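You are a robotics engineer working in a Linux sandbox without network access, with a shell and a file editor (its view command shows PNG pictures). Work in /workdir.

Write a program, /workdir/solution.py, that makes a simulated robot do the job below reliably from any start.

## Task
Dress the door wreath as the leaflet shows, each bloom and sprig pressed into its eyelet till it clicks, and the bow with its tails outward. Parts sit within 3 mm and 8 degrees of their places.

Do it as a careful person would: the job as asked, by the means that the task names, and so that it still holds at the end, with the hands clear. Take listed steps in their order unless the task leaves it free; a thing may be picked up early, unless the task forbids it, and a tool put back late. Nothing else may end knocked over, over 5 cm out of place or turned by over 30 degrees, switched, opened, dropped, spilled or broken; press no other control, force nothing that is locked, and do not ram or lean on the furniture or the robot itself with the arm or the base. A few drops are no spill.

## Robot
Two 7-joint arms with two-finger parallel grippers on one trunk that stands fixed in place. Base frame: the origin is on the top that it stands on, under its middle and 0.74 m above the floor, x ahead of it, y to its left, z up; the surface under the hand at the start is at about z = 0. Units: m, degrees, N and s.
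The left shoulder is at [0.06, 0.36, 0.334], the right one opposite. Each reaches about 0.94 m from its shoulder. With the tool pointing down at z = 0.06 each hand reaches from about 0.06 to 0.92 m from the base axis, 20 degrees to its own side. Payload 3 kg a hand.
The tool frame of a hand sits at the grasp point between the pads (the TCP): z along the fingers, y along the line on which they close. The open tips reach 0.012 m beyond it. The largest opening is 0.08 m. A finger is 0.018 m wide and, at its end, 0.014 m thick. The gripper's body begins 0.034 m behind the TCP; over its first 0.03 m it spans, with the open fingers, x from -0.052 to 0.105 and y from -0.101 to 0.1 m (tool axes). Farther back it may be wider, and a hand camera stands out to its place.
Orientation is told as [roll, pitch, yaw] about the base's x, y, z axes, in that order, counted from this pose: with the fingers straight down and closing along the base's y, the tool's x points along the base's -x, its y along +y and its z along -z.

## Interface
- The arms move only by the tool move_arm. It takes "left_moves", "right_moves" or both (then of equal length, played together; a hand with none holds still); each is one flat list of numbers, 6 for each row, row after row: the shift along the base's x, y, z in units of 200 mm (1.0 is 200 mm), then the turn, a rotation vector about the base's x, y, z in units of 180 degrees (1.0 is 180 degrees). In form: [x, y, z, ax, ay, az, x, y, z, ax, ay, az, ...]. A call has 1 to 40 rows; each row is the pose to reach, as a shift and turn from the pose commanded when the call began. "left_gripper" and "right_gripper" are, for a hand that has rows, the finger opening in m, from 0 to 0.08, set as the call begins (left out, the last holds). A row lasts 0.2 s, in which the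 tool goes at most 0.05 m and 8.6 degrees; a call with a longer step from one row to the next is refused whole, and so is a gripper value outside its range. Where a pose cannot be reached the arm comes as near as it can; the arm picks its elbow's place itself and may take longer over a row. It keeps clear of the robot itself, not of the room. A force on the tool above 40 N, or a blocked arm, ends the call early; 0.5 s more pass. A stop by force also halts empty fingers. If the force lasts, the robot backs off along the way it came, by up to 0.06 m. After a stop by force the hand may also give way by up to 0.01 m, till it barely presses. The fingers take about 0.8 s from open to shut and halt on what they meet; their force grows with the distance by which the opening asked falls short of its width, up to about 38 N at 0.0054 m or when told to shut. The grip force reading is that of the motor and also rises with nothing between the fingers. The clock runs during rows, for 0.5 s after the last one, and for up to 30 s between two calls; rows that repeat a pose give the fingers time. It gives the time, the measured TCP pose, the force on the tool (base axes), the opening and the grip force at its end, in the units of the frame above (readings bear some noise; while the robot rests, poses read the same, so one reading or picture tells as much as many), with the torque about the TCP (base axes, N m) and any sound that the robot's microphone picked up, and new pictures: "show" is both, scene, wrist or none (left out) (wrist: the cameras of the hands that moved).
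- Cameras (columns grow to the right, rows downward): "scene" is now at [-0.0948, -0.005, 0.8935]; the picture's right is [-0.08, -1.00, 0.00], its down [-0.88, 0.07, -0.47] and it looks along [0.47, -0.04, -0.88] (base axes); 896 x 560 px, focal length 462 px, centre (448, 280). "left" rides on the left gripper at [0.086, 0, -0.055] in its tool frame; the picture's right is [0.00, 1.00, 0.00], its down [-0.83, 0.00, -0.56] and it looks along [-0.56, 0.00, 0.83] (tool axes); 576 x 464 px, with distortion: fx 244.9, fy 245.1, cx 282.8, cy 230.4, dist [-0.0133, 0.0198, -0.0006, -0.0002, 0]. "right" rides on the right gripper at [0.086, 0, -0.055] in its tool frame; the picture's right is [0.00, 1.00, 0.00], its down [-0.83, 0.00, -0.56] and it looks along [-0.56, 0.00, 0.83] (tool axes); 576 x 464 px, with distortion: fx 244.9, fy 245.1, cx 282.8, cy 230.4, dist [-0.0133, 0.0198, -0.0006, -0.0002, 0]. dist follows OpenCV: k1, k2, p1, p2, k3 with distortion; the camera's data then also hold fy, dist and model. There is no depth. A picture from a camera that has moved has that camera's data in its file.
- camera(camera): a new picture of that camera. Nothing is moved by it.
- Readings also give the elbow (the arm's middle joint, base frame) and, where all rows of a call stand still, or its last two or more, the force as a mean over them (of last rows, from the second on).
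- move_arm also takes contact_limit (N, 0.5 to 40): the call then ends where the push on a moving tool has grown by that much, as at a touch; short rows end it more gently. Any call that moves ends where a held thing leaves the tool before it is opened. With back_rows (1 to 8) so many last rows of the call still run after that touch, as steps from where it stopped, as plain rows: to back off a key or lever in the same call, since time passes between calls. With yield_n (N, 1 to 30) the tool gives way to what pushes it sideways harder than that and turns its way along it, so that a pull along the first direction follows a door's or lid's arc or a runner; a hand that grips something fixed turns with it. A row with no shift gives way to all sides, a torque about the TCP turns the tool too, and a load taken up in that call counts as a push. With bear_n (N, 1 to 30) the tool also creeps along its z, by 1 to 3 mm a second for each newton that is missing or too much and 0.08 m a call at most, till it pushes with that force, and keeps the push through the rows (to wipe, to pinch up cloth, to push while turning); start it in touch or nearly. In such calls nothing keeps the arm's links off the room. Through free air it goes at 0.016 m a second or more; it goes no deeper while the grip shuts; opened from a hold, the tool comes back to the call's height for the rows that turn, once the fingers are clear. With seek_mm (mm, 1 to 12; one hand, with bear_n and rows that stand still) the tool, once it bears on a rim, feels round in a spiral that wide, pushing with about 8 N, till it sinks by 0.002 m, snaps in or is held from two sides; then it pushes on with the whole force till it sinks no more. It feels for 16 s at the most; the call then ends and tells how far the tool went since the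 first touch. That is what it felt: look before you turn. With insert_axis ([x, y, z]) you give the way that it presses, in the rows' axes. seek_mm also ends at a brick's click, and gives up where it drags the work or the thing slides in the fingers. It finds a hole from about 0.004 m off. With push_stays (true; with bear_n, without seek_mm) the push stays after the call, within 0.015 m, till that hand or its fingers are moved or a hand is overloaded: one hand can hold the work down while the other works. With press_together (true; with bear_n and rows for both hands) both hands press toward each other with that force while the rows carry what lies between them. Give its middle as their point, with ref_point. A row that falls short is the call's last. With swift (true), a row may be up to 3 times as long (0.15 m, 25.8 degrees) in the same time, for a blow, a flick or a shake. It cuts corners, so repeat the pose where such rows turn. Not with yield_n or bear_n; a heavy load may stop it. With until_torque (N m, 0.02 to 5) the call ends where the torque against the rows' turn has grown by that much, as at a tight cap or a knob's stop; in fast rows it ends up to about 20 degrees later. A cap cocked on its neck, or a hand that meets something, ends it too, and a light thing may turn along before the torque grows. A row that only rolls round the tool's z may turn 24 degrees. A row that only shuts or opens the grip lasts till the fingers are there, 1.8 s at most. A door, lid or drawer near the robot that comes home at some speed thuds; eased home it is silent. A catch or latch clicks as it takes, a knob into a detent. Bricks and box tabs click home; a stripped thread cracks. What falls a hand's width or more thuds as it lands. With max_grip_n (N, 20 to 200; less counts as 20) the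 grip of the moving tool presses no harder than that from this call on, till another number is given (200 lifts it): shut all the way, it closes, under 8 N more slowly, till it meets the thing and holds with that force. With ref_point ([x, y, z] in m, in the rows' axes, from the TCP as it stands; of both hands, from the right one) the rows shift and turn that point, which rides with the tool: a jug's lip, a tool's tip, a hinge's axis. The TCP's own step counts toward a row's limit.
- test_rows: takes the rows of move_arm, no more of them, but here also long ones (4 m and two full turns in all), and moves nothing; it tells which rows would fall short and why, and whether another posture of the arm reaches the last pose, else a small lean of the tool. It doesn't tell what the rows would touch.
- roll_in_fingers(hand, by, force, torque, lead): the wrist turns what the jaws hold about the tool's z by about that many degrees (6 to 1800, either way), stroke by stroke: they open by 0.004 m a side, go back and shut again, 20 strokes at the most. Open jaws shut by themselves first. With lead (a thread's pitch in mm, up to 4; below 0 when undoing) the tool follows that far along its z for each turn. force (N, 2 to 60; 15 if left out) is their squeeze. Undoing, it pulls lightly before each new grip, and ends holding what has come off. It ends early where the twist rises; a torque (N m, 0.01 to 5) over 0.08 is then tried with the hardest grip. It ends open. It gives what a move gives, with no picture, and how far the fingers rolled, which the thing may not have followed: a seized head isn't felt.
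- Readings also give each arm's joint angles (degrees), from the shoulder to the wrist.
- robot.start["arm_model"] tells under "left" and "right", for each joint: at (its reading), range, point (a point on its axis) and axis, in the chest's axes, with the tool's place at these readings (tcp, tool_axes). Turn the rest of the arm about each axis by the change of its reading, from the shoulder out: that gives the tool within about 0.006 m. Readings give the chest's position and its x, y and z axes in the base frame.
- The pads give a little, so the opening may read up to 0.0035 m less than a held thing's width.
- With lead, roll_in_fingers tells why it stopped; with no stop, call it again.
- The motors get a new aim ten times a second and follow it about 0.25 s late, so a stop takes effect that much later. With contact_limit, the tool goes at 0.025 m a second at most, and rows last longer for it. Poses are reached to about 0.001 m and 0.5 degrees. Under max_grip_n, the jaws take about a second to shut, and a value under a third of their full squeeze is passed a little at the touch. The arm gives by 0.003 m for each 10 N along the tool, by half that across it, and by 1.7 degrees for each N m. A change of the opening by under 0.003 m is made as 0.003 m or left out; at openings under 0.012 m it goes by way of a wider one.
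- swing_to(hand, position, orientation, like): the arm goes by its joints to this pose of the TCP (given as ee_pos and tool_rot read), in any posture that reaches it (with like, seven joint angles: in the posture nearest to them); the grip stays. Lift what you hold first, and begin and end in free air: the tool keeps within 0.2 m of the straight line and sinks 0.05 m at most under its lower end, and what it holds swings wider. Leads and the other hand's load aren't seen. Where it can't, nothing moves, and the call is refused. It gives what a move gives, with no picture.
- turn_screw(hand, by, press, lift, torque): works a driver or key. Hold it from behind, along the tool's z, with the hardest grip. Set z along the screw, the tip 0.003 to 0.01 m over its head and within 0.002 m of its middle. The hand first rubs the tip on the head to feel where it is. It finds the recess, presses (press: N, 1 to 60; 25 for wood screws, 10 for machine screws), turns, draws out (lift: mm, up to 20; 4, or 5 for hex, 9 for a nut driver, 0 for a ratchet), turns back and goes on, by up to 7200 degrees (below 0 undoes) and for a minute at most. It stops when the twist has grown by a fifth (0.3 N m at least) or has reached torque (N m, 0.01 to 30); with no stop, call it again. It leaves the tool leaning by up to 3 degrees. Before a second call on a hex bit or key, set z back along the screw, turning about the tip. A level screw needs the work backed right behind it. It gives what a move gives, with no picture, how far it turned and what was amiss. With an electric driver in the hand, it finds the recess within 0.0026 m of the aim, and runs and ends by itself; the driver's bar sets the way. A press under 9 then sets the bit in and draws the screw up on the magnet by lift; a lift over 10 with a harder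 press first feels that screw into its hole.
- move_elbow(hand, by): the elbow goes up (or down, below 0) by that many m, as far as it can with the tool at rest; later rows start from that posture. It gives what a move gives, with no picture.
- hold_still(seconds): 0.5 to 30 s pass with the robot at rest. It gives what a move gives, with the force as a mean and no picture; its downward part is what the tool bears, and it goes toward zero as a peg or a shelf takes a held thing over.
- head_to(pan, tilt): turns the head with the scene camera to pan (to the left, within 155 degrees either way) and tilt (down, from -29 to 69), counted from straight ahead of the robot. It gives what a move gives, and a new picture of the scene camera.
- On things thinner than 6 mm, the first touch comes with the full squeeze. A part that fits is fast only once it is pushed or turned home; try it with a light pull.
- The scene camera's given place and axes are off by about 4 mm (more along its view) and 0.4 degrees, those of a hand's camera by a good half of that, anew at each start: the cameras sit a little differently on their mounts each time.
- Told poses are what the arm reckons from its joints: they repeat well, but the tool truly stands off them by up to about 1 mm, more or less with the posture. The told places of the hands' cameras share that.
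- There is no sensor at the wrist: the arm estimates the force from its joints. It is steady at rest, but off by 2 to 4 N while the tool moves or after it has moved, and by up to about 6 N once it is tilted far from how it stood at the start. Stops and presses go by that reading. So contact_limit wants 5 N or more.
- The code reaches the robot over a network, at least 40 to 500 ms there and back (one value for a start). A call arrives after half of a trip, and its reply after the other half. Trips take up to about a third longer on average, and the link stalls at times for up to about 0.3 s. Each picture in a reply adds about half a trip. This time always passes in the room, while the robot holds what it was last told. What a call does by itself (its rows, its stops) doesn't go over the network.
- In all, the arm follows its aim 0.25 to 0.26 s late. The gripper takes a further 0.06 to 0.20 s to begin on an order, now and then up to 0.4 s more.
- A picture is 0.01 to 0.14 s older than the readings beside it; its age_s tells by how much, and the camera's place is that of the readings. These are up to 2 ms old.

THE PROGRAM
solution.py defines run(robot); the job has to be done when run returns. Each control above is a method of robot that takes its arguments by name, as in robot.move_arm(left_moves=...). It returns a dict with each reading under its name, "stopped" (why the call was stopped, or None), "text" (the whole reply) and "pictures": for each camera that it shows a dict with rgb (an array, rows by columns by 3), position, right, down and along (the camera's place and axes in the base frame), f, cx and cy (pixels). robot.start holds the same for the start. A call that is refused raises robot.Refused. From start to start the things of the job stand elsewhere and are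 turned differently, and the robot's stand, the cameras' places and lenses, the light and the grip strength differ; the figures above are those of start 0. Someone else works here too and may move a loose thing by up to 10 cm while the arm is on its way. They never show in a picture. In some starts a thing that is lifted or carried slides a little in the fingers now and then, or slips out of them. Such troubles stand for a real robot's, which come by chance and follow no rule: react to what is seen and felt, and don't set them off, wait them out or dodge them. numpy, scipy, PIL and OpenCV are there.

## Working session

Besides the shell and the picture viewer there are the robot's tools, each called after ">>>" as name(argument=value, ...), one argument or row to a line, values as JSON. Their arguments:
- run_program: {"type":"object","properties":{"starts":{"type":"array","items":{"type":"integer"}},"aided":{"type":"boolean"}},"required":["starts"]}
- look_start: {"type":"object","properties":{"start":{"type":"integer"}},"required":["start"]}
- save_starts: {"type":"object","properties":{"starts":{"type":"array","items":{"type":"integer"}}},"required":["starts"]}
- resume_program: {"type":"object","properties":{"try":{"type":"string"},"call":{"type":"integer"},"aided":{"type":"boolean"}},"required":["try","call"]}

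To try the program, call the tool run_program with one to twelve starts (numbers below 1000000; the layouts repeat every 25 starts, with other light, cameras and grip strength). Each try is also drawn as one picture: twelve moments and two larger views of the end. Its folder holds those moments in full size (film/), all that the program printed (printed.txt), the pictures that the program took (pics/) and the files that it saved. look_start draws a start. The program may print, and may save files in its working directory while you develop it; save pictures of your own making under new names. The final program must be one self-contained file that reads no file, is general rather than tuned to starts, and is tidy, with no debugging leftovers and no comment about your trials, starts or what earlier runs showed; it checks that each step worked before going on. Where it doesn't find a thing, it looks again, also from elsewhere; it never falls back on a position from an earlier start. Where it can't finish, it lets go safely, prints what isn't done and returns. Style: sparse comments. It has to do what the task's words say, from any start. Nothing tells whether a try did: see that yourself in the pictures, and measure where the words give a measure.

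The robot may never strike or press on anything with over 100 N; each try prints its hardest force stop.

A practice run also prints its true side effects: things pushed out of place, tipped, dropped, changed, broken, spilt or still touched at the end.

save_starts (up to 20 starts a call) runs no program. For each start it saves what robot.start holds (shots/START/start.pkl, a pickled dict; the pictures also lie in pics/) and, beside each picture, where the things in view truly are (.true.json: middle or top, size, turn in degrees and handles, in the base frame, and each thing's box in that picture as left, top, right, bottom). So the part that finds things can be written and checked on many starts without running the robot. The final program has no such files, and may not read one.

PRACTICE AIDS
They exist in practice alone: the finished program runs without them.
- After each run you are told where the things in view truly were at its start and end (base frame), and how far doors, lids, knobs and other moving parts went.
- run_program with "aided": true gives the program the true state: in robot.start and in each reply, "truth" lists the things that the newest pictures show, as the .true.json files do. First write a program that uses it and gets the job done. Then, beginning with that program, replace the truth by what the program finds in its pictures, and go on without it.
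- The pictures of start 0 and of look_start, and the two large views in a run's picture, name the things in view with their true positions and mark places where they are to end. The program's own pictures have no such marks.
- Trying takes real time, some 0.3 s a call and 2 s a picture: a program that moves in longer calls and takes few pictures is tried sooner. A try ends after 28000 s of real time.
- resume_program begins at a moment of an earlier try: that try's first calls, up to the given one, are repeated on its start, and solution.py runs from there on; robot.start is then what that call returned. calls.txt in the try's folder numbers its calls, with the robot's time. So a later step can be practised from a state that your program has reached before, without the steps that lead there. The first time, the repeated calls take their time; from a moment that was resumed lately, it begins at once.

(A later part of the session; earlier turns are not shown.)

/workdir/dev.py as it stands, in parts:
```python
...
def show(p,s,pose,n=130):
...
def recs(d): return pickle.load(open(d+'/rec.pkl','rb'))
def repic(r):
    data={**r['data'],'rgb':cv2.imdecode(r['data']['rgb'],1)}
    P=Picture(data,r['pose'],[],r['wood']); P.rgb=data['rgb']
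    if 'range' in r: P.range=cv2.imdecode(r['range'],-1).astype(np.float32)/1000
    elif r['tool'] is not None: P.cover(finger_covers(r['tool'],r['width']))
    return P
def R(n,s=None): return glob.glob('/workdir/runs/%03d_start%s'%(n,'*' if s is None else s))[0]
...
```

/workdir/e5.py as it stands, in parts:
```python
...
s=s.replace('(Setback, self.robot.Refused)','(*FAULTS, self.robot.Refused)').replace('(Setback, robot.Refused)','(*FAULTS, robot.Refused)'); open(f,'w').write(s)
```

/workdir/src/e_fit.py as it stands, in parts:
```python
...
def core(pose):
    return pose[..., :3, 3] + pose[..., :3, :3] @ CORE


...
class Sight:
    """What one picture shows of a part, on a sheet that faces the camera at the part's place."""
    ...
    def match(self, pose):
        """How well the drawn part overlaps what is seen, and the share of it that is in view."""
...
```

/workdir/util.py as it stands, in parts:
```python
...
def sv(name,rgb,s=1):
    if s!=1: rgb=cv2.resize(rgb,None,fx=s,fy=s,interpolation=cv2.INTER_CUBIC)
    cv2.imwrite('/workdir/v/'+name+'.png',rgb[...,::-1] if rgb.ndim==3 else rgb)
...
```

```bash
cd /workdir && cat src/i_job.py
```

```text
# ---------------------------------------------------------------- choosing grips and places

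HOVER, NEAR, ARM_GIVE = 0.075, 0.035, 0.0075
OPENING = {kind: 0.08 if kind == 'bow' else AJAR for kind in ORDER}
WIDTH = {kind: 0.07 if kind == 'bow' else 0.035 for kind in ORDER}
Stop = namedtuple('Stop', 'cost tool joints index')
Plan = namedtuple('Plan', 'cost hand grip stop true')


def true_grips(kind, turns):
    """Tool poses in a part's frame that pinch its head's widest round, their lean from its axis and their flaws."""
    waist = {'bow': 0.023, 'sprig': 0.022, 'pompom': 0.023}.get(kind, 0.029)
    leans = rad(np.arange(-175, 180, 5))
    turn, lean, across, deep = lattice(rad(turns), leans, (-0.006, 0, 0.006), (0, 0.003, 0.0065, 0.0095)).T
    axes = spin(2, turn) @ spin(1, lean) @ DOWN
    flaws = 200 * np.abs(across) + 150 * np.abs(deep - max(0.0285 - waist, 0.002)) + 1.0 * (deep > 0.008)
    return frame(waist * Z - across[:, None] * axes[:, :, 0] - deep[:, None] * axes[:, :, 2], axes), lean, flaws


def rough_grips(part, space):
    """Pinches good only for taking a part out of a tight spot, and their flaws; sampled round the roomiest."""
    low, high = np.r_[rad([-180, -32, -14]), -0.013, -0.003, 0], np.r_[rad([180, 62, 14]), 0.013, 0.003, 0.012]
    random, found = np.random.default_rng(part.failures), []
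    tries = random.uniform(low, high, (4000, 6))
    for spread in (0.1, 0.05, 0.025, 0.015, 0):
        yaw, pitch, roll, offset = *tries.T[:3], tries[:, 3:]
        tools = pointing(part.solid().pose[:3, 3], yaw, pitch) @ frame(axes=spin(0, roll)) @ frame(-offset)
        flaws = ((offset / [0.008, 0.004, 0.008]) ** 2).sum(1) + 4 * np.abs(tools[:, :3, 1] @ part.pose[:3, 2])
        room = np.minimum(space.base_gap(tools), space.hand_gap(tools, 0.012) - 0.002)
        found.append((inverse(part.pose) @ tools[room > 0], flaws[room > 0]))
        best = np.repeat(tries[np.argsort(0.0007 * flaws - np.minimum(room, 0.006))[:100]], 15, 0)
        tries = np.clip(best + spread * (high - low) * random.normal(size=best.shape), low, high)
    return [np.concatenate(column) for column in zip(*found)]


def slant(tools):
    return np.arccos(np.clip(-tools[..., 2, 2], -1, 1))


def outward(point):
    """The level direction away from the nearest foot of the robot."""
    away = min(((point - foot) * [1, 1, 0] for foot in (np.zeros(3), *SHOULDER.values())), key=norm)
    return away / norm(away)


class Planner(Watcher):
    def __init__(self, robot):
        super().__init__(robot)
        self.shunned, self.making_room = [], False

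    def risk(self, space, tools, margin):
        """Cost of tool poses for being tight, or like one that the arm did not get to."""
        likes = sum((np.abs(tools - tool) * [1, 1, 1, 3]).max((1, 2)) < 0.15 for tool in self.shunned)
        return space.tightness(tools, margin) + 3 * likes

    def seat_space(self, hand, kind):
        return self.space(hand, self.world.things(self.held), hand_skin(min(WIDTH[kind] + 0.008, 0.08)))

    def best_stop(self, space, tools, costs, near=None):
        """The best of these tool poses that the arm can come straight down to, with the joints above it."""
        pull = 0.05 if near is None else 0.25
        near, best, tried = self.arms.joints(space.hand) if near is None else near, None, []
        for index in costs.argsort():
            if np.isinf(costs[index]) or len(tried) > 250 or (best and costs[index] > best.cost - 1.0):
                break
            if tried and np.abs(tools[tried] - tools[index]).max((1, 2)).min() < 0.05:
                continue
            tried.append(index)
            for joints, strain in list(zip(*space.ranked(tools[index], near, pull)))[:12:4]:
                path = follow(space.hand, joints, shifted(tools[index], HOVER * Z), 3)
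                if path is not None and space.body_gap(path).min() > 0:
                    if not best or costs[index] + strain < best.cost:
                        best = Stop(costs[index] + strain, tools[index], path[-1], index)
                    break
        return best

    def seatings(self, kind):
        """The free seats of a kind, each with every turn that its part may have there, and the part's poses."""
        turns = [0.0] if kind == 'bow' else rad(np.arange(0, 360, 5))
        seats = [(seat, turn) for seat in self.world.free(kind) for turn in turns]
        return [seat for seat, _ in seats], np.array([self.world.seat(seat, turn) for seat, turn in seats])

    def plan_seat(self, hand, kind, grip, near):
        """The best stop at which this grip presses a part into a free eyelet, and that seat; None if there is none."""
        (seats, poses), space = self.seatings(kind), self.seat_space(hand, kind)
        stop = self.best_stop(space, poses @ grip, self.risk(space, poses @ grip, 0.0005), near)
        return stop and (stop, seats[stop.index])

    def seat_risks(self, kind, grips):
        """For each grip, about the least risk with which it presses a part home."""
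        space, risks = self.seat_space(HANDS[0], kind), np.full(len(grips), 6.0)
        for pose in np.random.default_rng(0).permutation(self.seatings(kind)[1]):
            poor = (risks > 1.2) & (slant(grips) < rad(62))
            risks[poor] = np.minimum(risks[poor], self.risk(space, pose @ grips[poor], 0.0015))
        return risks

    def rate(self, part, space, grips, costs):
        """The tool poses of these grips and their full costs."""
        tools = part.pose @ grips
        usable = slant(tools) < rad(62)
        usable[usable] = skin_gap([part.solid()], tools[usable], hand_skin(OPENING[part.kind] + 0.008)) > 0.001
        costs = np.where(usable, costs + 2 * slant(tools) ** 2, np.inf)
        costs[usable] += self.risk(space, tools[usable], 0.002)
        return tools, costs

    def plan_grip(self, part, solids):
        """The best grip that can seat the part, else one that can stand it up, else one that can move it at all."""
        spaces = [self.space(hand, solids, hand_skin(OPENING[part.kind])) for hand in HANDS]
        grips, lean, flaws = true_grips(part.kind, (90, 270) if part.kind == 'bow' else range(0, 360, 15))
        # The tilt that is left when the hand has turned the part as far up as it can.
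        left_over = np.maximum(np.maximum(lean - rad(52), -lean - rad(28)), 0)
        awkward = 2 * np.abs(lean + rad(10)) + 12 * left_over + 6 * (left_over > rad(72))
        distinct = grips if part.kind == 'bow' else true_grips(part.kind, [0])[0]
        awkward += np.resize(self.seat_risks(part.kind, distinct), len(grips))
        tools, costs = self.rate(part, spaces[0], grips, flaws + awkward)
        costs[np.isfinite(costs)] += np.where(spaces[0].base_gap(tools[np.isfinite(costs)]) < 0.002, np.inf, 0)
        plans = []
        for space in spaces:
            untried = costs.copy()
            for _ in range(6):
                stop = self.best_stop(space, tools, untried)
                if not stop:
                    break
                seat = self.plan_seat(space.hand, part.kind, grips[stop.index], stop.joints)
                cost = stop.cost + (seat[0].cost if seat else 12)
                plans.append(Plan(cost, space.hand, grips[stop.index], stop, True))
                if seat or left_over[stop.index] > rad(8):
                    break
                same_side = (grips[:, 0, 1] * grips[stop.index, 0, 1] > 0) | (part.kind != 'bow')
                untried[(np.abs(lean - lean[stop.index]) < rad(7)) & same_side] = np.inf
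        if not plans:
            grips, flaws = rough_grips(part, spaces[0])
            tools, costs = self.rate(part, spaces[0], grips, flaws)
            stops = [(space.hand, self.best_stop(space, tools, costs)) for space in spaces]
            plans = [Plan(stop.cost, hand, grips[stop.index], stop, False) for hand, stop in stops if stop]
        return min(plans, key=lambda plan: plan.cost + 0.5 * (plan.hand != self.hand), default=None)

    def open_spots(self, shun):
        """Places on the table or well inside a board where a part has room, and their costs."""
        world, here = self.world, self.arms.tool(self.hand)[:3, 3]
        (_, right), (far, left) = world.table
        spots = lattice(np.arange(0.16, far - 0.14, 0.02), np.arange(right + 0.15, left - 0.14, 0.02), [0])
        spots[:, 2] = world.floor(spots)
        spots = spots[(spots[:, 2] == 0) | on_board(world.boards, spots, -0.05)]
        points, tall = spots[:, None] + 0.035 * Z, world.room()[1:] + MAST + ROBOT
        others = [part.solid() for part in world.parts + world.seated()]
        room = np.where(spots[:, 2] > 0, clearance(others, points, np.zeros(1), 0.07),
                        clearance(world.things(), points, np.zeros(1), 0.09))
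        room = np.minimum(room, clearance(tall, points, np.zeros(1), 0.2) / 2)
        stretch = norm((spots - SHOULDER[self.hand])[:, :2], axis=1)
        costs = 3 * norm(spots - here, axis=1) - 50 * room + 6 * np.maximum(np.abs(spots[:, 1]) - 0.35, 0)
        costs += 10 * np.maximum(stretch - 0.6, 0)
        if shun is not None:
            costs += 10 * (norm(spots - shun, axis=1) < 0.26)
        best = []
        for index in costs.argsort():
            if len(best) < 10 and all(norm(spots[index] - spots[other]) > 0.05 for other in best):
                best.append(index)
        return spots[best], costs[best] - costs.min()

    def plan_rest(self, shun):
        """The best stop at which the held part is set down: upright, else the way it lies by itself."""
        part, held = self.held, inverse(self.grip)
        spots, costs = self.open_spots(shun)
        poses = np.vstack([pointing((0, 0, 0), 0, rad(np.arange(-45, 96, 5))), [self.grip]])
        choices = lattice(range(len(spots)), range(-180, 180, 20), range(len(poses)), (-2, 6, 13, 19, 25, 33))
        index, yaw, pose, gap = choices.T.astype(int)
        spots, costs, gap = spots[index], costs[index] + 0.2 * gap, gap / 1000
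        tools = frame(spots, spin(2, rad(yaw))) @ poses[pose]
        lowest = carry(tools @ held, OUTLINE[part.kind][::2])[..., 2].min(-1)
        tools = shifted(tools, np.c_[(spots - core(tools @ held))[:, :2], spots[:, 2] - lowest + gap])
        if part.kind == 'bow':
            costs += 12 * leaning(tools @ held @ frame(axes=spin(0, BOW_LIES)))
        else:
            # Tilted past its balance, a part rolls onto its head.
            tilt, balance = leaning(tools @ held), rad(92 if 'rose' in part.kind else 70)
            lying = 4 + 6 * np.abs(tilt - POMPOM_LIES) + 12 * ramp(tilt, balance - rad(12), balance + rad(4))
            costs += np.where((tilt < rad(4)) & (gap < 0), 0, lying)
        space = self.space(self.hand, self.world.things(), hand_skin(min(WIDTH[part.kind] + 0.01, 0.08)))
        return self.best_stop(space, tools, costs + self.risk(space, tools, 0.0015), self.arms.joints(self.hand))


# ---------------------------------------------------------------- the job

class Job(Planner):
    def come_to(self, hand, stop):
        try:
            self.travel(hand, stop.joints)
        except Setback:
            self.shunned.append(stop.tool)
            raise

    def approach(self, part):
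        """Brings the open hand above a part; gives the plan, the pose that it was made for and the pictures taken."""
        pictures = []
        if part.pegged:
            part.pose = stance(part.centre * [1, 1, 0] + CORE + BOARD_FLOOR * Z, 0, 0)
        else:
            for _ in range(2):
                for picture in self.view(HANDS, part.centre, pictures):
                    self.spot(picture, part)
                    pictures.append(picture)
            if not pictures:
                raise Setback('no hand gets a look at the %s' % part.kind)
            self.measure(pictures, part)
        for _ in range(3):
            planned, plan = part.pose, self.plan_grip(part, self.world.things(part)) or self.make_room(part)
            self.come_to(plan.hand, plan.stop)
            hover = shifted(plan.stop.tool, HOVER * Z)
            self.arms.go(plan.hand, hover, opening=OPENING[part.kind], hold=1, show='wrist')
            pictures.append(self.picture(plan.hand))
            if part.pegged:
                self.spot(pictures[-1], part)
                part.pose = stance(part.centre * [1, 1, 0] + CORE + BOARD_FLOOR * Z, 0, 0)
            self.measure(pictures, part)
            if (norm(core(planned) - part.centre) < (0.012 if part.pegged else 0.004) and
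                    planned[:3, 2] @ part.pose[:3, 2] > np.cos(rad(8))):
                break
        return plan, planned, pictures

    def make_room(self, part):
        """Sets aside the loose parts that keep the hands from this one, and plans its grip anew."""
        world = self.world
        plan = not self.making_room and self.plan_grip(part, world.fixtures())
        self.making_room = True
        for other in list(world.parts) if plan else []:
            if other is not part and skin_gap([other.solid()], plan.stop.tool, hand_skin(OPENING[part.kind])) < 0.008:
                self.grasp(other)
                self.lift()
                self.set_down(part.centre)
        plan = plan and self.plan_grip(part, world.things(part))
        if not plan:
            raise Setback('the %s is out of reach' % part.kind)
        return plan

    def grasp(self, part):
        """Shuts the fingers on a part; true if the grip is one that can press it home."""
        arms = self.arms
        plan, planned, pictures = self.approach(part)
        hand = plan.hand

        def target():
            pose = part.pose
            if part.kind != 'bow':
                pose = frame(pose[:3, 3], rotation(np.cross(planned[:3, 2], pose[:3, 2])) @ planned[:3, :3])
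            return pose @ plan.grip if plan.true else shifted(plan.stop.tool, part.centre - core(planned))

        def way_down(height):
            for give in (0, 0.0025, 0.005):
                goal = shifted(target(), give * outward(part.centre))
                if arms.reaches(hand, shifted(goal, height * Z), goal):
                    return shifted(goal, height * Z), goal

        way = way_down(HOVER)
        if way:
            arms.go(hand, way[0], shifted(way[1], NEAR * Z), show='wrist', step=0.02)
            self.measure(pictures + [self.picture(hand)], part)
            way = way_down(NEAR)
        if way:
            arms.go(hand, *way, step=0.005, contact_limit=8)
        if not way or apart(arms.aim[hand], way[1])[0] > 0.002:
            self.shunned.append(plan.stop.tool)
            raise Setback('the %s hand does not get down to the %s' % (hand, part.kind))
        arms.go(hand, opening=0)
        self.held, self.grip = part, inverse(part.pose) @ arms.tool(hand)
        self.world.parts.remove(part)
        self.check_hold()
        return plan.true and abs(arms.width(hand) - WIDTH[part.kind]) < 0.005

    def check_hold(self):
        if self.held and self.arms.width(self.hand) < 0.003:
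            kind, self.held = self.held.kind, None
            raise Setback('the %s is not in the fingers' % kind)

    def rise(self, goal, **options):
        """Raises the hand to a pose, or to one farther out where the robot's own body is in the way."""
        for give in (0, 0.01, 0.025):
            if self.arms.go(self.hand, shifted(goal, give * outward(goal[:3, 3])), **options):
                break

    def lift(self, height=HOVER):
        start = self.arms.aim[self.hand]
        self.arms.go(self.hand, shifted(start, 0.018 * Z), step=0.006)
        self.rise(shifted(start, height * Z), show='wrist')
        self.check_hold()
        return self.picture(self.hand)

    def loosen(self):
        arms, hand = self.arms, self.hand
        arms.go(hand, shifted(arms.tool(hand), 0.0003 * Z))
        arms.go(hand, opening=min(max(arms.width(hand), WIDTH[self.held.kind]) + 0.009, 0.08), hold=1)

    def let_go(self):
        self.held.place(self.arms.tool(self.hand) @ inverse(self.grip))
        self.held.pegged = False
        self.loosen()
        self.held = None
        return self.lift()

    def above(self, seat, height):
        """Tool pose that holds the part upright with its tip so high over a seat."""
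        pose = self.arms.aim[self.hand] @ inverse(self.grip)
        upright = rotation(np.cross(pose[:3, 2], Z)) @ pose[:3, :3]
        if seat == 0:
            upright = self.world.seat(0)[:3, :3]
        return frame(carry(self.world.ring, SEATS)[seat] + height * Z, upright) @ self.grip

    def depth(self):
        """How far the held part's tip is below the ring's top."""
        return RING_TOP - (self.arms.tool(self.hand) @ inverse(self.grip))[2, 3]

    def enter(self, stop, seat):
        """Brings the held part's stem into the mouth of an eyelet; true if it went in."""
        arms, world, hand = self.arms, self.world, self.hand
        self.come_to(hand, stop)
        if not arms.reaches(hand, self.above(seat, -SEATED_DEPTH)):
            self.shunned.append(stop.tool)
            return False
        if not world.filled:
            arms.go(hand, shifted(arms.aim[hand], -0.05 * world.ring[:3, 0]), show='wrist')
            picture = self.picture(hand)
            self.feel(picture)
            if self.check_ring(picture, seat) < 3:
                raise Setback('the ring is not where it was')
        for height in (0.045, 0.012):
            arms.go(hand, self.above(seat, height), show='wrist')
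            self.check_hold()
            picture = self.picture(hand)
            if self.feel(picture) < 0.3:
                raise Setback('the %s has turned in the fingers' % self.held.kind)
            if self.check_ring(picture, seat) < 3 and not self.seated_show(picture):
                raise Setback('the ring is not where it was')
        arms.go(hand, self.above(seat, 0.004), step=0.005)
        arms.go(hand, self.above(seat, -0.0045), step=0.003, contact_limit=7)
        self.check_hold()
        if self.depth() < 0.0018:
            arms.go(hand, hold=1, bear_n=8, seek_mm=4, insert_axis=[0, 0, -1])
        return self.depth() > 0.0018

    def press(self, seat):
        """Presses the held part till it clicks, with a fresh grip if need be, and lets go; true if it sits home."""
        arms, world, hand, part = self.arms, self.world, self.hand, self.held
        stroke = SEATED_DEPTH - self.depth() + ARM_GIVE
        arms.go(hand, shifted(arms.tool(hand), -stroke * Z), step=0.003, contact_limit=26)
        for _ in range(2):
            if 'snap' not in arms.heard:
                self.loosen()
                arms.go(hand, opening=0)
                self.check_hold()
                arms.go(hand, shifted(arms.tool(hand), -0.016 * Z), step=0.001, contact_limit=30)
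        clicked, picture = 'snap' in arms.heard, self.let_go()
        if not clicked:
            world.parts.append(part)
            return False
        world.filled.add(seat)
        self.check_ring(picture, seat)
        fit, share = self.sights([picture], part)[0].match(part.pose)
        if share > 0.5 and fit < 0.3:
            raise Setback('the %s does not show in its eyelet' % part.kind)
        return True

    def put_down(self, tool):
        """Lowers the held part toward a tool pose till it touches, and leaves it there."""
        part = self.held
        self.arms.go(self.hand, tool, step=0.002, contact_limit=6)
        self.check_hold()
        self.let_go()
        self.world.parts.append(part)

    def set_down(self, shun=None):
        stop = self.plan_rest(shun)
        if not stop:
            raise Setback('no room to set the %s down' % self.held.kind)
        self.come_to(self.hand, stop)
        self.arms.go(self.hand, shifted(stop.tool, 0.016 * Z))
        self.put_down(stop.tool)

    def insert(self):
        """Carries the held part into the mouth of a free eyelet; gives that seat, or None."""
        for _ in range(3):
            plan = self.plan_seat(self.hand, self.held.kind, self.grip, self.arms.joints(self.hand))
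            if not plan:
                break
            if self.enter(*plan):
                return plan[1]
            self.lift(0.06)

    def fit(self, part):
        """Takes a part to its eyelet, setting it down in between where the grip has to change."""
        for attempt in range(5):
            self.making_room = False
            true = self.grasp(part)
            seat, self.arms.heard = self.world.seat_under(part), ''
            if seat is None and self.feel(self.lift()) > 0.3 and true:
                seat = self.insert()
            if seat is None:
                self.set_down(part.centre if attempt == 2 else None)
            elif self.press(seat):
                return
        raise Setback('the %s does not go in' % part.kind)

    def fit_next(self, kind):
        world = self.world
        parts = [part for part in world.parts if part.kind == kind]
        if not parts:
            raise Setback('no %s in sight' % kind)
        side = 1 if self.hand == 'left' else -1
        part = min(parts, key=lambda part: (part.failures, part.pegged, side * (part.centre[1] - world.ring[1, 3]) < 0))
        seen = part.centre
        try:
            self.fit(part)
        except Setback as setback:
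            part.failures, part.pegged = part.failures + 1, False
            if isinstance(setback, Missing):
                world.doubts.append((kind, seen))
                part.pose = None
            raise

    def clear_hand(self):
        """Raises the working hand off the table and puts down what it holds."""
        arms, hand = self.arms, self.hand
        if not hand:
            return
        self.rise(shifted(arms.tool(hand), max(0.12 - arms.tool(hand)[2, 3], 0) * Z), step=0.008)
        try:
            self.check_hold()
            if self.held:
                self.set_down()
        except (*FAULTS, self.robot.Refused):
            if self.held and arms.width(hand) > 0.003:
                self.put_down(shifted(arms.tool(hand), (0.01 - arms.tool(hand)[2, 3]) * Z))
        self.held = None
        arms.go(hand, opening=AJAR)

    def look_again(self, everywhere):
        """Clears the hand and looks the table over: closely where the hand was and, if asked, in its hidden corners."""
        (_, right), (far, left) = self.world.table
        spots = [self.arms.tool(self.hand)[:3, 3]] if self.hand else []
        if everywhere:
            spots += [(0.05, shoulder[1] + side) for shoulder in SHOULDER.values() for side in (0.2, -0.2)]
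            spots += [(far - 0.2, left - 0.15), (far - 0.2, right + 0.15)]
        self.clear_hand()
        self.survey(spots)

    def persist(self, times, step, *arguments):
        """Tries a step till it works, with a fresh look after each setback."""
        for attempt in range(times):
            try:
                if attempt:
                    self.look_again(attempt % 3 == 0)
                return step(*arguments)
            except (*FAULTS, self.robot.Refused) as setback:
                print('Setback:', setback)
        raise Setback('%d attempts in a row failed' % times)

    def dress(self):
        world = self.world
        self.prepare()
        self.survey()
        for part in world.parts:
            part.pegged = part.kind != 'bow' and bool(on_board(world.boards, part.centre, -0.02))
        self.persist(5, self.calibrate)
        for kind in ORDER:
            while world.free(kind):
                self.persist(12, self.fit_next, kind)

    def withdraw(self):
        self.clear_hand()
        self.use(None)


def run(robot):
    job = Job(robot)
    for stage in (job.dress, job.withdraw):
        try:
            stage()
        except (*FAULTS, robot.Refused) as setback:
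            print('Stopped:', setback)
    for kind in ORDER:
        if job.world.free(kind):
            print('Not done: %d x %s' % (len(job.world.free(kind)), kind))
```

```bash
cd /workdir && cat K; ./K 32 66 100 125 | cut -c1-220; echo; ./K 32 65 175 195 | cut -c1-220
```

```text
#!/bin/bash
# K run start from to : compact log between call numbers
./L $1 $2 | awk -v a=$3 -v b=$4 '{ if (match($0,/^ *#[0-9]+/)) { s=substr($0,RSTART,RLENGTH); gsub(/[ #]/,"",s); n=s+0 } if (n>=a && n<=b) print }' | grep -v "${X:-REFUSED}" | sed -E 's/ \([0-9.]+s\)//; s/ t[0-9]+ / /; s/tip moved \[[^]]*\] core \[[^]]*\] //; s/ q \[.*//; s/\[ +/[/g; s/ +/ /g; s/; the commanded pose.*//; s/.contact_limit.: //'
#110 measure pompom tilt 178 /180 err [-0.1 -0.1 -1. ] at [176 -169 11] fits [0.77 0.77] pic 28
#110 plan_grip left lean 150 slant 28 cost 41.1
#113 measure: Setback the pompom is not where it was seen
EXP the pompom is not where it was seen
#125 check_ring n 15 seat 0 moved [-1.4 0.7]
#125 survey ring [357.3 -67.8] -177.6 red[156 226] spr[514 270] pom[178 -424] pom[78 164] pom[160 -132] n=16
#125 plan_grip left lean -5 slant 5 cost 3.1

#185 measure pompom tilt 175 /180 err [0.8 -1.4 -1.1] at [326 -345 11] fits [0.74 0.7 ] pic 52
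#185 plan_grip right lean 145 slant 31 cost 40.7
#187 measure: Setback the pompom is not where it was seen
EXP the pompom is not where it was seen
```

```bash
cd /workdir && cat src/e_fit.py src/x_dev.py src/x_flip.py dev.py
```

```text
# ---------------------------------------------------------------- the parts' shapes and poses

# A part's frame has its origin at the stem's tip and z toward the head; a bow's tails point along y. Sizes in mm.
HEAD, STEM, PEARL, BERRIES = np.eye(4, 3) * 255


def lathe(*profile):
    angles = np.linspace(0, 2 * np.pi, 16, endpoint=False)
    return np.array([(r * np.cos(a), r * np.sin(a), h) for r, h in profile for a in angles])


def bow_pieces(loop=((5.4, 5, 20.3), (24.7, 9.2, 28.9), (30.1, 10.7, 30.2), (33.8, 11.5, 27.5), (34.9, 11.7, 22.9),
                     (34.4, 11.5, 18.1), (30.7, 10.8, 13.9), (24.3, 9.3, 15.3), (6.1, 4.3, 20.5)),
               tail=((6.8, 4.1, 14.6), (24.3, 34.3, 13), (13.1, 27.8, 14), (9.5, 35.2, 13.6), (-0.5, 7.2, 13.9))):
    pieces = [(STEM, lattice((-7.1, 7.1), (-1.3, 1.3), (0, 12))), (HEAD, lattice((-5.2, 5.2), (-6, 6), (12.8, 25.9)))]
    for side in (1, -1):
        for ends in zip(loop, loop[1:]):
            pieces.append((HEAD, np.array([(side * x, s * y, z) for x, y, z in ends for s in (1, -1)])))
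        for corners in ((0, 1, 2, 4), (0, 2, 3, 4)):
            pieces.append((HEAD, np.array(tail)[list(corners)] * [side, 1, 1]))
    return pieces


STALK = [(STEM, lathe((2.5, 0), (2.5, 12))), (STEM, lathe((7.4, 12.2), (7.4, 15)))]
ROSE = STALK + [(HEAD, lathe((8.8, 15.3), (15.5, 20.5), (18, 28.1), (18.2, 32.6), (13.9, 37.5), (8.7, 40.1)))]
SHAPES = {
    'bow': bow_pieces(), 'red rose': ROSE, 'pink rose': ROSE,
    'sprig': STALK + [(STEM, lathe((6.7, 15.4), (16.6, 22.4), (16.2, 25.1), (13.7, 29.9))),
                      (BERRIES, lathe((8, 29.8), (7, 33), (4, 36.2)))],
    'pompom': STALK + [(HEAD, lathe((11, 15), (18.6, 19.4), (17.7, 26.6), (12.9, 33))),
                       (PEARL, lathe((2.6, 34.6), (1.8, 36.2)))]}
SHAPES = {kind: [(paint, points / 1000) for paint, points in pieces] for kind, pieces in SHAPES.items()}
OUTLINE = {kind: np.vstack([points for _, points in pieces]) for kind, pieces in SHAPES.items()}
CORE = np.array([0, 0, 0.025])


def core(pose):
    return pose[..., :3, 3] + pose[..., :3, :3] @ CORE


def greenness(tone):
    return ramp(-hue(tone), 0.15, 0.45) * ramp(-tone[..., 0], 0.1, 0.3)


def evidence(kind, tone, grain):
    """How much each pixel looks like the part's head, its green and its pearl; `grain` is the pixels in a petal."""
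    tint, green = hue(tone), greenness(tone)
    head = pearl = np.zeros_like(green)
    if kind == 'pompom':
        rough = bumps(tone, grain) * ramp(blur(np.abs(tint), 1.5 * grain), 0.3, 0.12)
        level = max(np.sort(rough, axis=None)[-int(150 * grain ** 2)], 0.03)
        white = ramp(-tone[..., 1], 0.1, 0.22)
        head = ramp(rough, 0.3 * level, 0.6 * level) * (1 - white) * (1 - green)
        bright = ramp(tone[..., 2] - blur(tone[..., 2], 3 * grain), -0.05, 0.1)
        pearl = white * ramp(blur(head, 3 * grain), 0.45, 0.6) * bright
    elif kind != 'sprig':
        head = ramp(tint, 0.15, 0.5) if kind == 'pink rose' else ramp(tint, 0.25, 0.9)
    return np.dstack([head, green, pearl])


def confusable(kind, other):
    """Whether a neighbour of the other kind would show in the evidence for this one."""
    return other in ('sprig', 'bow') or kind in ('bow', other) or ('rose' in kind and 'rose' in other)


class Sight:
    """What one picture shows of a part, on a sheet that faces the camera at the part's place."""

    def __init__(self, picture, kind, centre, radius, covers=(), pitch=0.0007, floor=0.0):
        along = centre - picture.pose[:3, 3]
        self.eye, self.focal, self.half = picture.pose[:3, 3], norm(along) / pitch, int(radius / pitch / 4) * 4
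        down = np.cross(along, picture.pose[:3, 0])
        self.axes = np.stack([axis / norm(axis) for axis in (np.cross(down, along), down, along)], 1)
        steps = (np.arange(-self.half, self.half) + 0.5) * pitch
        sheet = centre + steps[None, :, None] * self.axes[:, 0] + steps[:, None, None] * self.axes[:, 1]
        tone, shown = picture.sample(sheet)
        known = shown.astype(np.uint8)
        for cover in covers:
            if ((cover - self.eye) @ self.axes[:, 2]).min() > 0.01:
                cv2.fillConvexPoly(known, cv2.convexHull(self.corners(cover)), 0, shift=4)
        self.pieces, self.floor, self.known = SHAPES[kind], floor, known[..., None].astype(np.float32)
        self.seen = evidence(kind, tone, 0.00135 / pitch)
        self.points, self.cuts = OUTLINE[kind], np.cumsum([len(points) for _, points in self.pieces])[:-1]
        self.middles = np.array([points.mean(0) for _, points in self.pieces])

    def corners(self, points):
        local = (points - self.eye) @ self.axes
        pixels = local[:, :2] / np.maximum(local[:, 2:], 0.01) * self.focal + self.half - 0.5
        return np.rint(16 * pixels).astype(np.int32)

    def draw(self, pose):
        image = np.zeros(self.seen.shape, np.uint8)
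        corners = np.split(self.corners(np.maximum(carry(pose, self.points), [-9, -9, self.floor])), self.cuts)
        for i in np.argsort(-norm(carry(pose, self.middles) - self.eye, axis=1)):
            cv2.fillConvexPoly(image, cv2.convexHull(corners[i]), self.pieces[i][0].tolist(), cv2.LINE_AA, 4)
        return image * np.float32(1 / 255)

    def misfit(self, pose, cell):
        """Differences between the drawn part and the picture, averaged over cells of so many pixels."""
        size = 2 * self.half // cell
        small = cv2.resize((self.draw(pose) - self.seen) * self.known, (size, size), interpolation=cv2.INTER_AREA)
        return (blur(small, 0.7) * np.float32([cell, 1.3 * cell, 1.3 * cell])).ravel()

    def match(self, pose):
        """How well the drawn part overlaps what is seen, and the share of it that is in view."""
        whole = self.draw(pose)
        drawn, seen = whole * self.known, self.seen * self.known
        near = cv2.dilate(drawn.max(2), np.ones((13, 13)))[..., None]
        overlap = np.minimum(drawn, seen).sum() / max(np.maximum(drawn, seen * near).sum(), 200)
        return overlap, drawn.sum() / max(whole.sum(), 1)


def settle(sights, pose, belief, cells=(8, 4, 2), rounds=7):
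    """Pose that best explains the sights, and its cost; `belief` gives further residuals of a pose."""
    pivot = frame(CORE)
    for cell in cells:
        def residuals(trial):
            return np.concatenate([sight.misfit(trial, cell) for sight in sights] + [np.float32(belief(trial))])

        def moved(change):
            return nudge(pose @ pivot, change * [1, 1, 1, 40, 40, 40] * 0.00035 * cell) @ inverse(pivot)

        now = residuals(pose)
        for _ in range(rounds):
            slopes = np.array([residuals(moved(unit / 2)) - residuals(moved(-unit / 2)) for unit in np.eye(6)])
            change = np.linalg.solve(slopes @ slopes.T + 0.2 * cell * np.eye(6), -slopes @ now)
            trials = [moved(change * share) for share in (0.5, 1, 2)]
            results = [residuals(trial) for trial in trials]
            best = np.argmin([result @ result for result in results])
            gain = now @ now - results[best] @ results[best]
            if gain > 0:
                pose, now = trials[best], results[best]
            if gain < 0.002 * (now @ now):
                break
    return pose, now @ now


def stance(centre, tilt, toward, twist=0.0):
    axes = spin(2, toward) @ spin(1, tilt) @ spin(2, twist)
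    return frame(centre - axes @ CORE, axes)


def locate(sights, kind, centre):
    """Pose of a part that lies anyhow near the centre."""
    def belief(pose):
        lowest = carry(pose, OUTLINE[kind])[:, 2].min()
        return [1500 * (lowest - np.clip(lowest, 0, 0.02))]

    turns = rad(np.arange(0, 360, 45))
    if kind == 'bow':
        guesses = [stance(centre, rad(tilt), turn, rad(90)) for tilt in (0, 60, 100, 180) for turn in turns]
    else:
        guesses = [stance(centre, rad(tilt), 0) for tilt in (0, 180)]
        guesses += [stance(centre, rad(tilt), turn) for tilt in (55, 135) for turn in turns]
    first = sorted((settle(sights, guess, belief, [8], 3) for guess in guesses), key=lambda fit: fit[1])
    second = min((settle(sights, pose, belief, [4]) for pose, _ in first[:5]), key=lambda fit: fit[1])
    return settle(sights, second[0], belief, [2])[0]


import pickle, time, traceback
np.set_printoptions(linewidth=200, suppress=True, precision=4)
class Spy:
    def __init__(s, robot):
        s.r = robot; s.start = robot.start; s.Refused = robot.Refused; s.log = []; s.tag = ''; s.last = robot.start; s.n = 0
    def __getattr__(s, name):
        f = getattr(s.r, name)
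        def call(**k):
            s.n += 1
            try:
                o = f(**k)
            except s.Refused as x:
                LOG('   #%d REFUSED' % s.n, name, x, np.round(k.get('like', 0))); raise
            ex = [l for l in o['text'].split('\n') if not l.startswith(('time', 'left_', 'right_', 'chest', 'head pan', 'left joints', 'right joints', 'every row', 'stops so far'))]
            if ex and ex != ['heard: snap']: LOG('   #%d !' % s.n, name, [e[:150] for e in ex])
            if 'time' in o: s.last = o
            return o
        return call
LOGF = open('dev.txt', 'w')
def LOG(*a): print(*a, file=LOGF, flush=True)
REC = []
def mm(v): return np.round(np.asarray(v) * 1e3, 1)
def wrap(cls, name, after):
    f = getattr(cls, name)
    def g(self, *a, **k):
        t = time.process_time(); before = getattr(self, 'grip', None), getattr(getattr(self, 'world', 0), 'ring', None)
        try: out = f(self, *a, **k)
        except Setback as x:
            if not hasattr(x, 'told'): x.told = LOG('#%d t%.0f %s: Setback %s' % (self.robot.n, self.robot.last['time'], name, x))
            raise
        s = after(self, out, before, *a)
        if s: LOG('#%d t%.0f %s (%.1fs) %s' % (self.robot.n, self.robot.last['time'], name, time.process_time() - t, s))
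        return out
    setattr(cls, name, g)
def near_truth(J, p):
    T = [t for t in J.robot.last.get('truth', []) if not any(k in t['name'] for k in ('ring', 'board', 'leaflet'))]
    return min(T, key=lambda t: norm(t['centre'] - p)) if T else None
MID = {'bow': (0, .012, .0155), 'red rose': (0, 0, .0205), 'pink rose': (0, 0, .0205), 'sprig': (0, 0, .0185), 'pompom': (0, 0, .0185)}
def versus(J, part):
    c = carry(part.pose, [MID[part.kind]])[0]; t = near_truth(J, c)
    return 'tilt %.0f' % np.degrees(leaning(part.pose)) + (' /%d err %s' % (t['tilt'], mm(c - t['centre'])) if t and norm(c - t['centre']) < .03 else '')
_pic = Watcher.picture
def picture(self, camera, reply=None, whole=False):
    p = _pic(self, camera, reply, whole); o = reply or self.arms.reply
    p.id = len(REC); d = o['pictures'][camera]
    REC.append(dict(n=self.robot.n, camera=camera, data={**d, 'rgb': cv2.imencode('.png', d['rgb'])[1]}, pose=p.pose, wood=p.wood, range=cv2.imencode('.png', np.uint16(np.maximum(p.range, 0) * 1000))[1],
                    tool=self.arms.tool(camera) if camera in HANDS else None, width=self.arms.width(camera) if camera in HANDS else None, truth=o.get('truth'), notes=[]))
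    return p
Watcher.picture = picture
def a_measure(J, out, b, pictures, part):
    REC[pictures[-1].id]['notes'].append(('measure', part.kind, part.pose, [p.id for p in pictures]))
    return '%s %s at %s fits %s pic %d' % (part.kind, versus(J, part), mm(part.centre).astype(int), np.round([s.match(part.pose)[0] for s in J.sights(pictures, part)], 2), pictures[-1].id)
def a_feel(J, out, b, picture):
    g, g0 = inverse(J.grip), inverse(b[0]); REC[picture.id]['notes'].append(('feel', J.held.kind, J.held.pose, J.arms.tool(J.hand) @ g0))
    return '%s tip moved %s core %s turn %.1f fit %.2f w %.1f pic %d' % (versus(J, J.held), mm((g - g0)[:3, 3]), mm(core(g) - core(g0)), np.degrees(np.arccos(min(1, g[:3, 2] @ g0[:3, 2]))), out, J.arms.width(J.hand) * 1e3, picture.id)
wrap(Job, 'measure', a_measure); wrap(Job, 'feel', a_feel)
wrap(Job, 'check_ring', lambda J, o, b, p, seat=0: 'n %s seat %d moved %s' % (o, seat, mm(carry(J.world.ring, SEATS)[seat, :2] - carry(b[1], SEATS)[seat, :2])))
wrap(Job, 'calibrate', lambda J, o, b: 'leaflet %s ring %s' % (mm(J.world.leaflet[:2, 3]), mm(J.world.ring[:2, 3])))
wrap(Job, 'survey', lambda J, o, b, *a: 'ring %s %.1f ' % (mm(J.world.ring[:2, 3]), np.degrees(heading(J.world.ring))) + ' '.join('%s%s' % (p.kind[:3], mm(p.centre[:2]).astype(int)) for p in J.world.parts if not on_board(J.world.boards, p.centre, -.012)) + ' n=%d' % len(J.world.parts))
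def lean_of(g): return np.degrees(np.arctan2(inverse(g)[0, 2], -inverse(g)[2, 2]))
wrap(Job, 'plan_grip', lambda J, o, b, part, s: 'none' if not o else '%s lean %.0f slant %.0f cost %.1f q %s' % (o.hand + ' ROUGH' * (not o.true), lean_of(o.grip), np.degrees(slant(o.stop.tool)), o.stop.cost, np.degrees(o.stop.joints).astype(int)))
wrap(Job, 'enter', lambda J, o, b, stop, seat: '%s seat %d depth %.1f cost %.1f slant %.0f' % (o, seat, J.depth() * 1e3, stop.cost, np.degrees(slant(stop.tool))))
wrap(Job, 'press', lambda J, o, b, seat: 'seat %d %s %s' % (seat, SEAT_KINDS[seat], '==========' if o else 'NO CLICK'))
wrap(Job, 'fit_next', lambda *a: '')
wrap(Job, 'make_room', lambda *a: 'done')
wrap(Job, 'set_down', lambda J, o, b, *a: 'at %s tilt %.0f' % (mm(J.world.parts[-1].centre), np.degrees(leaning(J.world.parts[-1].pose))))
_go = Arms.go
def go(self, hand, *goals, **k):
    a = self.aim[hand]; ok = _go(self, hand, *goals, **k)
    if k.get('contact_limit') in (7, 26, 6, 30) or 'bear_n' in k or not ok:
        LOG('      go %s ok %s off %s F %s %s' % ({x: k[x] for x in ('contact_limit', 'seek_mm') if x in k}, ok, mm(self.tool(hand)[:3, 3] - (goals[-1] if goals else a)[:3, 3]), self.force(hand), 'snap' * ('snap' in self.reply['text'])))
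    return ok
Arms.go = go
JOBS = []
wrap(Job, 'prepare', lambda J, o, b: JOBS.append(J))
_run = run
def run(robot):
    r = Spy(robot)
    try: _run(r)
    except Exception: LOG(traceback.format_exc()); print(traceback.format_exc()[-600:])
    try:
        J = JOBS[0]; J.survey(); o = r.head_to(pan=0, tilt=65); rows = []
        ring = [t for t in o.get('truth', []) if 'ring' in t['name']]
        if ring:
            F = frame(np.array(ring[0]['centre']) * [1, 1, 0], J.world.ring[:3, :3]); S = carry(F, SEATS)
            for t in o['truth']:
                d = norm(S[:, :2] - t['centre'][:2], axis=1)
                if d.min() < .02: rows.append('%d:%s z%.0f t%d' % (d.argmin(), t['name'].split()[-1][:3], t['centre'][2] * 1e3, t['tilt']))
        LOG('FINAL', len(J.world.filled), ' '.join(sorted(rows, key=lambda r: int(r.split(':')[0]))))
    except Exception: LOG(traceback.format_exc())
    LOG('END t', r.last['time'], 'calls', r.n)
    pickle.dump(REC, open('rec.pkl', 'wb'))

_leaning = leaning
def dress(self):
    global leaning
    world = self.world
    self.prepare(); self.survey()
    for part in world.parts:
        part.pegged = part.kind != 'bow' and bool(on_board(world.boards, part.centre, -0.02))
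    self.persist(5, self.calibrate)
    for kind in ('pompom', 'pompom', 'sprig', 'sprig'):
        parts = [p for p in world.parts if p.kind == kind and p.pegged]
        if not parts: continue
        try:
            self.grasp(parts[0]); self.lift()
            leaning = lambda p: POMPOM_LIES + 3 * np.abs(_leaning(p) - rad(100))
            stop = self.plan_rest(None); leaning = _leaning
            self.come_to(self.hand, stop); self.arms.go(self.hand, shifted(stop.tool, 0.016 * Z)); self.put_down(stop.tool)
            LOG('UPSET', kind)
            self.fit(parts[0])
        except Setback as x:
            leaning = _leaning; LOG('EXP', x); self.look_again(False)
Job.dress = dress
from util import *
import glob
def load(*names):
    G={}
    for n in names: exec(compile(open(f'/workdir/src/{n}.py').read(),n,'exec'),G)
    return G
G=load('a_geom','b_space','c_arms',*[f[13:-3] for f in sorted(glob.glob('/workdir/src/[d-w]_*.py'))]); globals().update({k:v for k,v in G.items() if not k.startswith('__')})
np.set_printoptions(linewidth=200, suppress=True, precision=4)
MOUNT = frame((0.0856, 0, -0.0548), [[0, -0.8267, -0.5626], [1, 0, 0], [0, -0.5626, 0.8267]])
def tool_of(o,h): return frame(o[h+'_ee_pos'],Rotation.from_euler('xyz',o[h+'_tool_rot'],degrees=True).as_matrix()@DOWN)
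def pic(o,h,wood=None):
    p=o['pictures'][h]
    pose=frame(p['position'],np.stack([p['right'],p['down'],p['along']],1)) if h=='scene' else tool_of(o,h)@MOUNT
    cov=robot_covers(type('A',(),dict(joints=staticmethod(lambda k:rad(o[k+'_joint angles'])),width=staticmethod(lambda k:o[k+'_grip_width']))),h)
    if h!='scene': cov+=finger_covers(tool_of(o,h),o[h+'_grip_width'])
    P=Picture(p,pose,cov,wood); P.rgb=p['rgb']; return P
def rgbat(p,pts): return cv2.remap(p.rgb,p.pixels(pts).astype(np.float32),None,cv2.INTER_LINEAR)
def survey(L): return {'scene':pic(L[0][1],'scene'),'left':pic(L[1][1],'left'),'right':pic(L[1][1],'right')}
def truths(L):
    s={}
    for _,o in L:
        for t in o.get('truth',[]): s[tuple(t['centre'])]=t
    return list(s.values())
def u8(x,s=255): 
    x=np.clip(np.nan_to_num(x)*s,0,255).astype(np.uint8); return x if x.ndim==3 else np.dstack([x]*3)
def kind_of(t,p):
    n=t['name']
    if 'rose' not in n: return [k for k in ('bow','sprig','pompom') if k in n][0]
    g=np.arange(-8,9)*.001; T=p.sample(np.array(t['centre'])+g[None,:,None]*p.pose[:3,0]*1.6+g[:,None,None]*p.pose[:3,1]*1.6)[0]
    return 'red rose' if np.nanpercentile(hue(T),70)>1.45 else 'pink rose'
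def show(p,s,pose,n=130):
    steps=(np.arange(-s.half,s.half)+.5)/s.focal
    pts=s.eye+s.axes[:,2]+steps[None,:,None]*s.axes[:,0]+steps[:,None,None]*s.axes[:,1]
    im=rgbat(p,pts).astype(float); im=u8((im/im.max())**.8)
    im=cv2.resize(im,(n,n),interpolation=cv2.INTER_CUBIC); D=cv2.resize(s.draw(pose),(n,n)); E=cv2.resize(u8(s.seen*s.known+.3*(1-s.known)),(n,n))
    for c,col in enumerate([(255,255,0),(0,255,255),(255,255,255)]):
        cs,_=cv2.findContours((D[...,c]>.5).astype(np.uint8),cv2.RETR_LIST,cv2.CHAIN_APPROX_NONE)
        cv2.drawContours(im,cs,-1,col,1); cv2.drawContours(E,cs,-1,col,1)
    return im,E
def recs(d): return pickle.load(open(d+'/rec.pkl','rb'))
def repic(r):
    data={**r['data'],'rgb':cv2.imdecode(r['data']['rgb'],1)}
    P=Picture(data,r['pose'],[],r['wood']); P.rgb=data['rgb']
    if 'range' in r: P.range=cv2.imdecode(r['range'],-1).astype(np.float32)/1000
    elif r['tool'] is not None: P.cover(finger_covers(r['tool'],r['width']))
    return P
def R(n,s=None): return glob.glob('/workdir/runs/%03d_start%s'%(n,'*' if s is None else s))[0]
def overlay(r,n=200,note=-1,which=2):
    p=repic(r); nt=r['notes'][note]; s=Sight(p,nt[1],core(nt[which]),.062 if nt[1]=='bow' else .044,(),.00045 if nt[0]=='feel' else .0007)
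    return list(show(p,s,nt[which],n))
def masked(r,w=420):
    p=repic(r); im=p.rgb.copy(); im[p.range<8]=im[p.range<8]*.5+np.array([0,0,110]); return cv2.resize(im,(w,int(w*im.shape[0]/im.shape[1])),interpolation=cv2.INTER_AREA)
def at(rs,n): return [i for i,r in enumerate(rs) if r['n']==n]
```

```bash
cd /workdir && cat > t10.py <<'E'
from dev import *
rows=[]
for st,last in ((66,28),(65,52)):
    rs=recs(R(32,st)); nt=rs[last]['notes'][-1]; print(nt[3], [ (i,rs[i]['n']) for i in range(last-1,last+4)])
    ids=nt[3]+[i for i in range(last+1,last+3) if rs[i]['n']<=rs[last]['n']+3]
    row=[]
    for i in ids[:4]:
        p=repic(rs[i]); s=Sight(p,'pompom',core(nt[2]),.044,(),.0007); print(i,s.match(nt[2]))
        row.append(np.vstack(show(p,s,nt[2],200)))
    while len(row)<4: row.append(row[0]*0)
    rows.append(np.hstack(row))
sv('a',np.vstack(rows))
E
python t10.py
```

```text
[27, 28] [(27, 108), (28, 110), (29, 113), (30, 119), (31, 120)]
27 (np.float32(0.76678693), np.float32(1.0))
28 (np.float32(0.7738968), np.float32(1.0))
29 (np.float32(0.0), np.float32(1.0))
[51, 52] [(51, 183), (52, 185), (53, 187), (54, 191), (55, 192)]
51 (np.float32(0.7437908), np.float32(1.0))
52 (np.float32(0.6955802), np.float32(1.0))
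53 (np.float32(0.00421367), np.float32(1.0))
```

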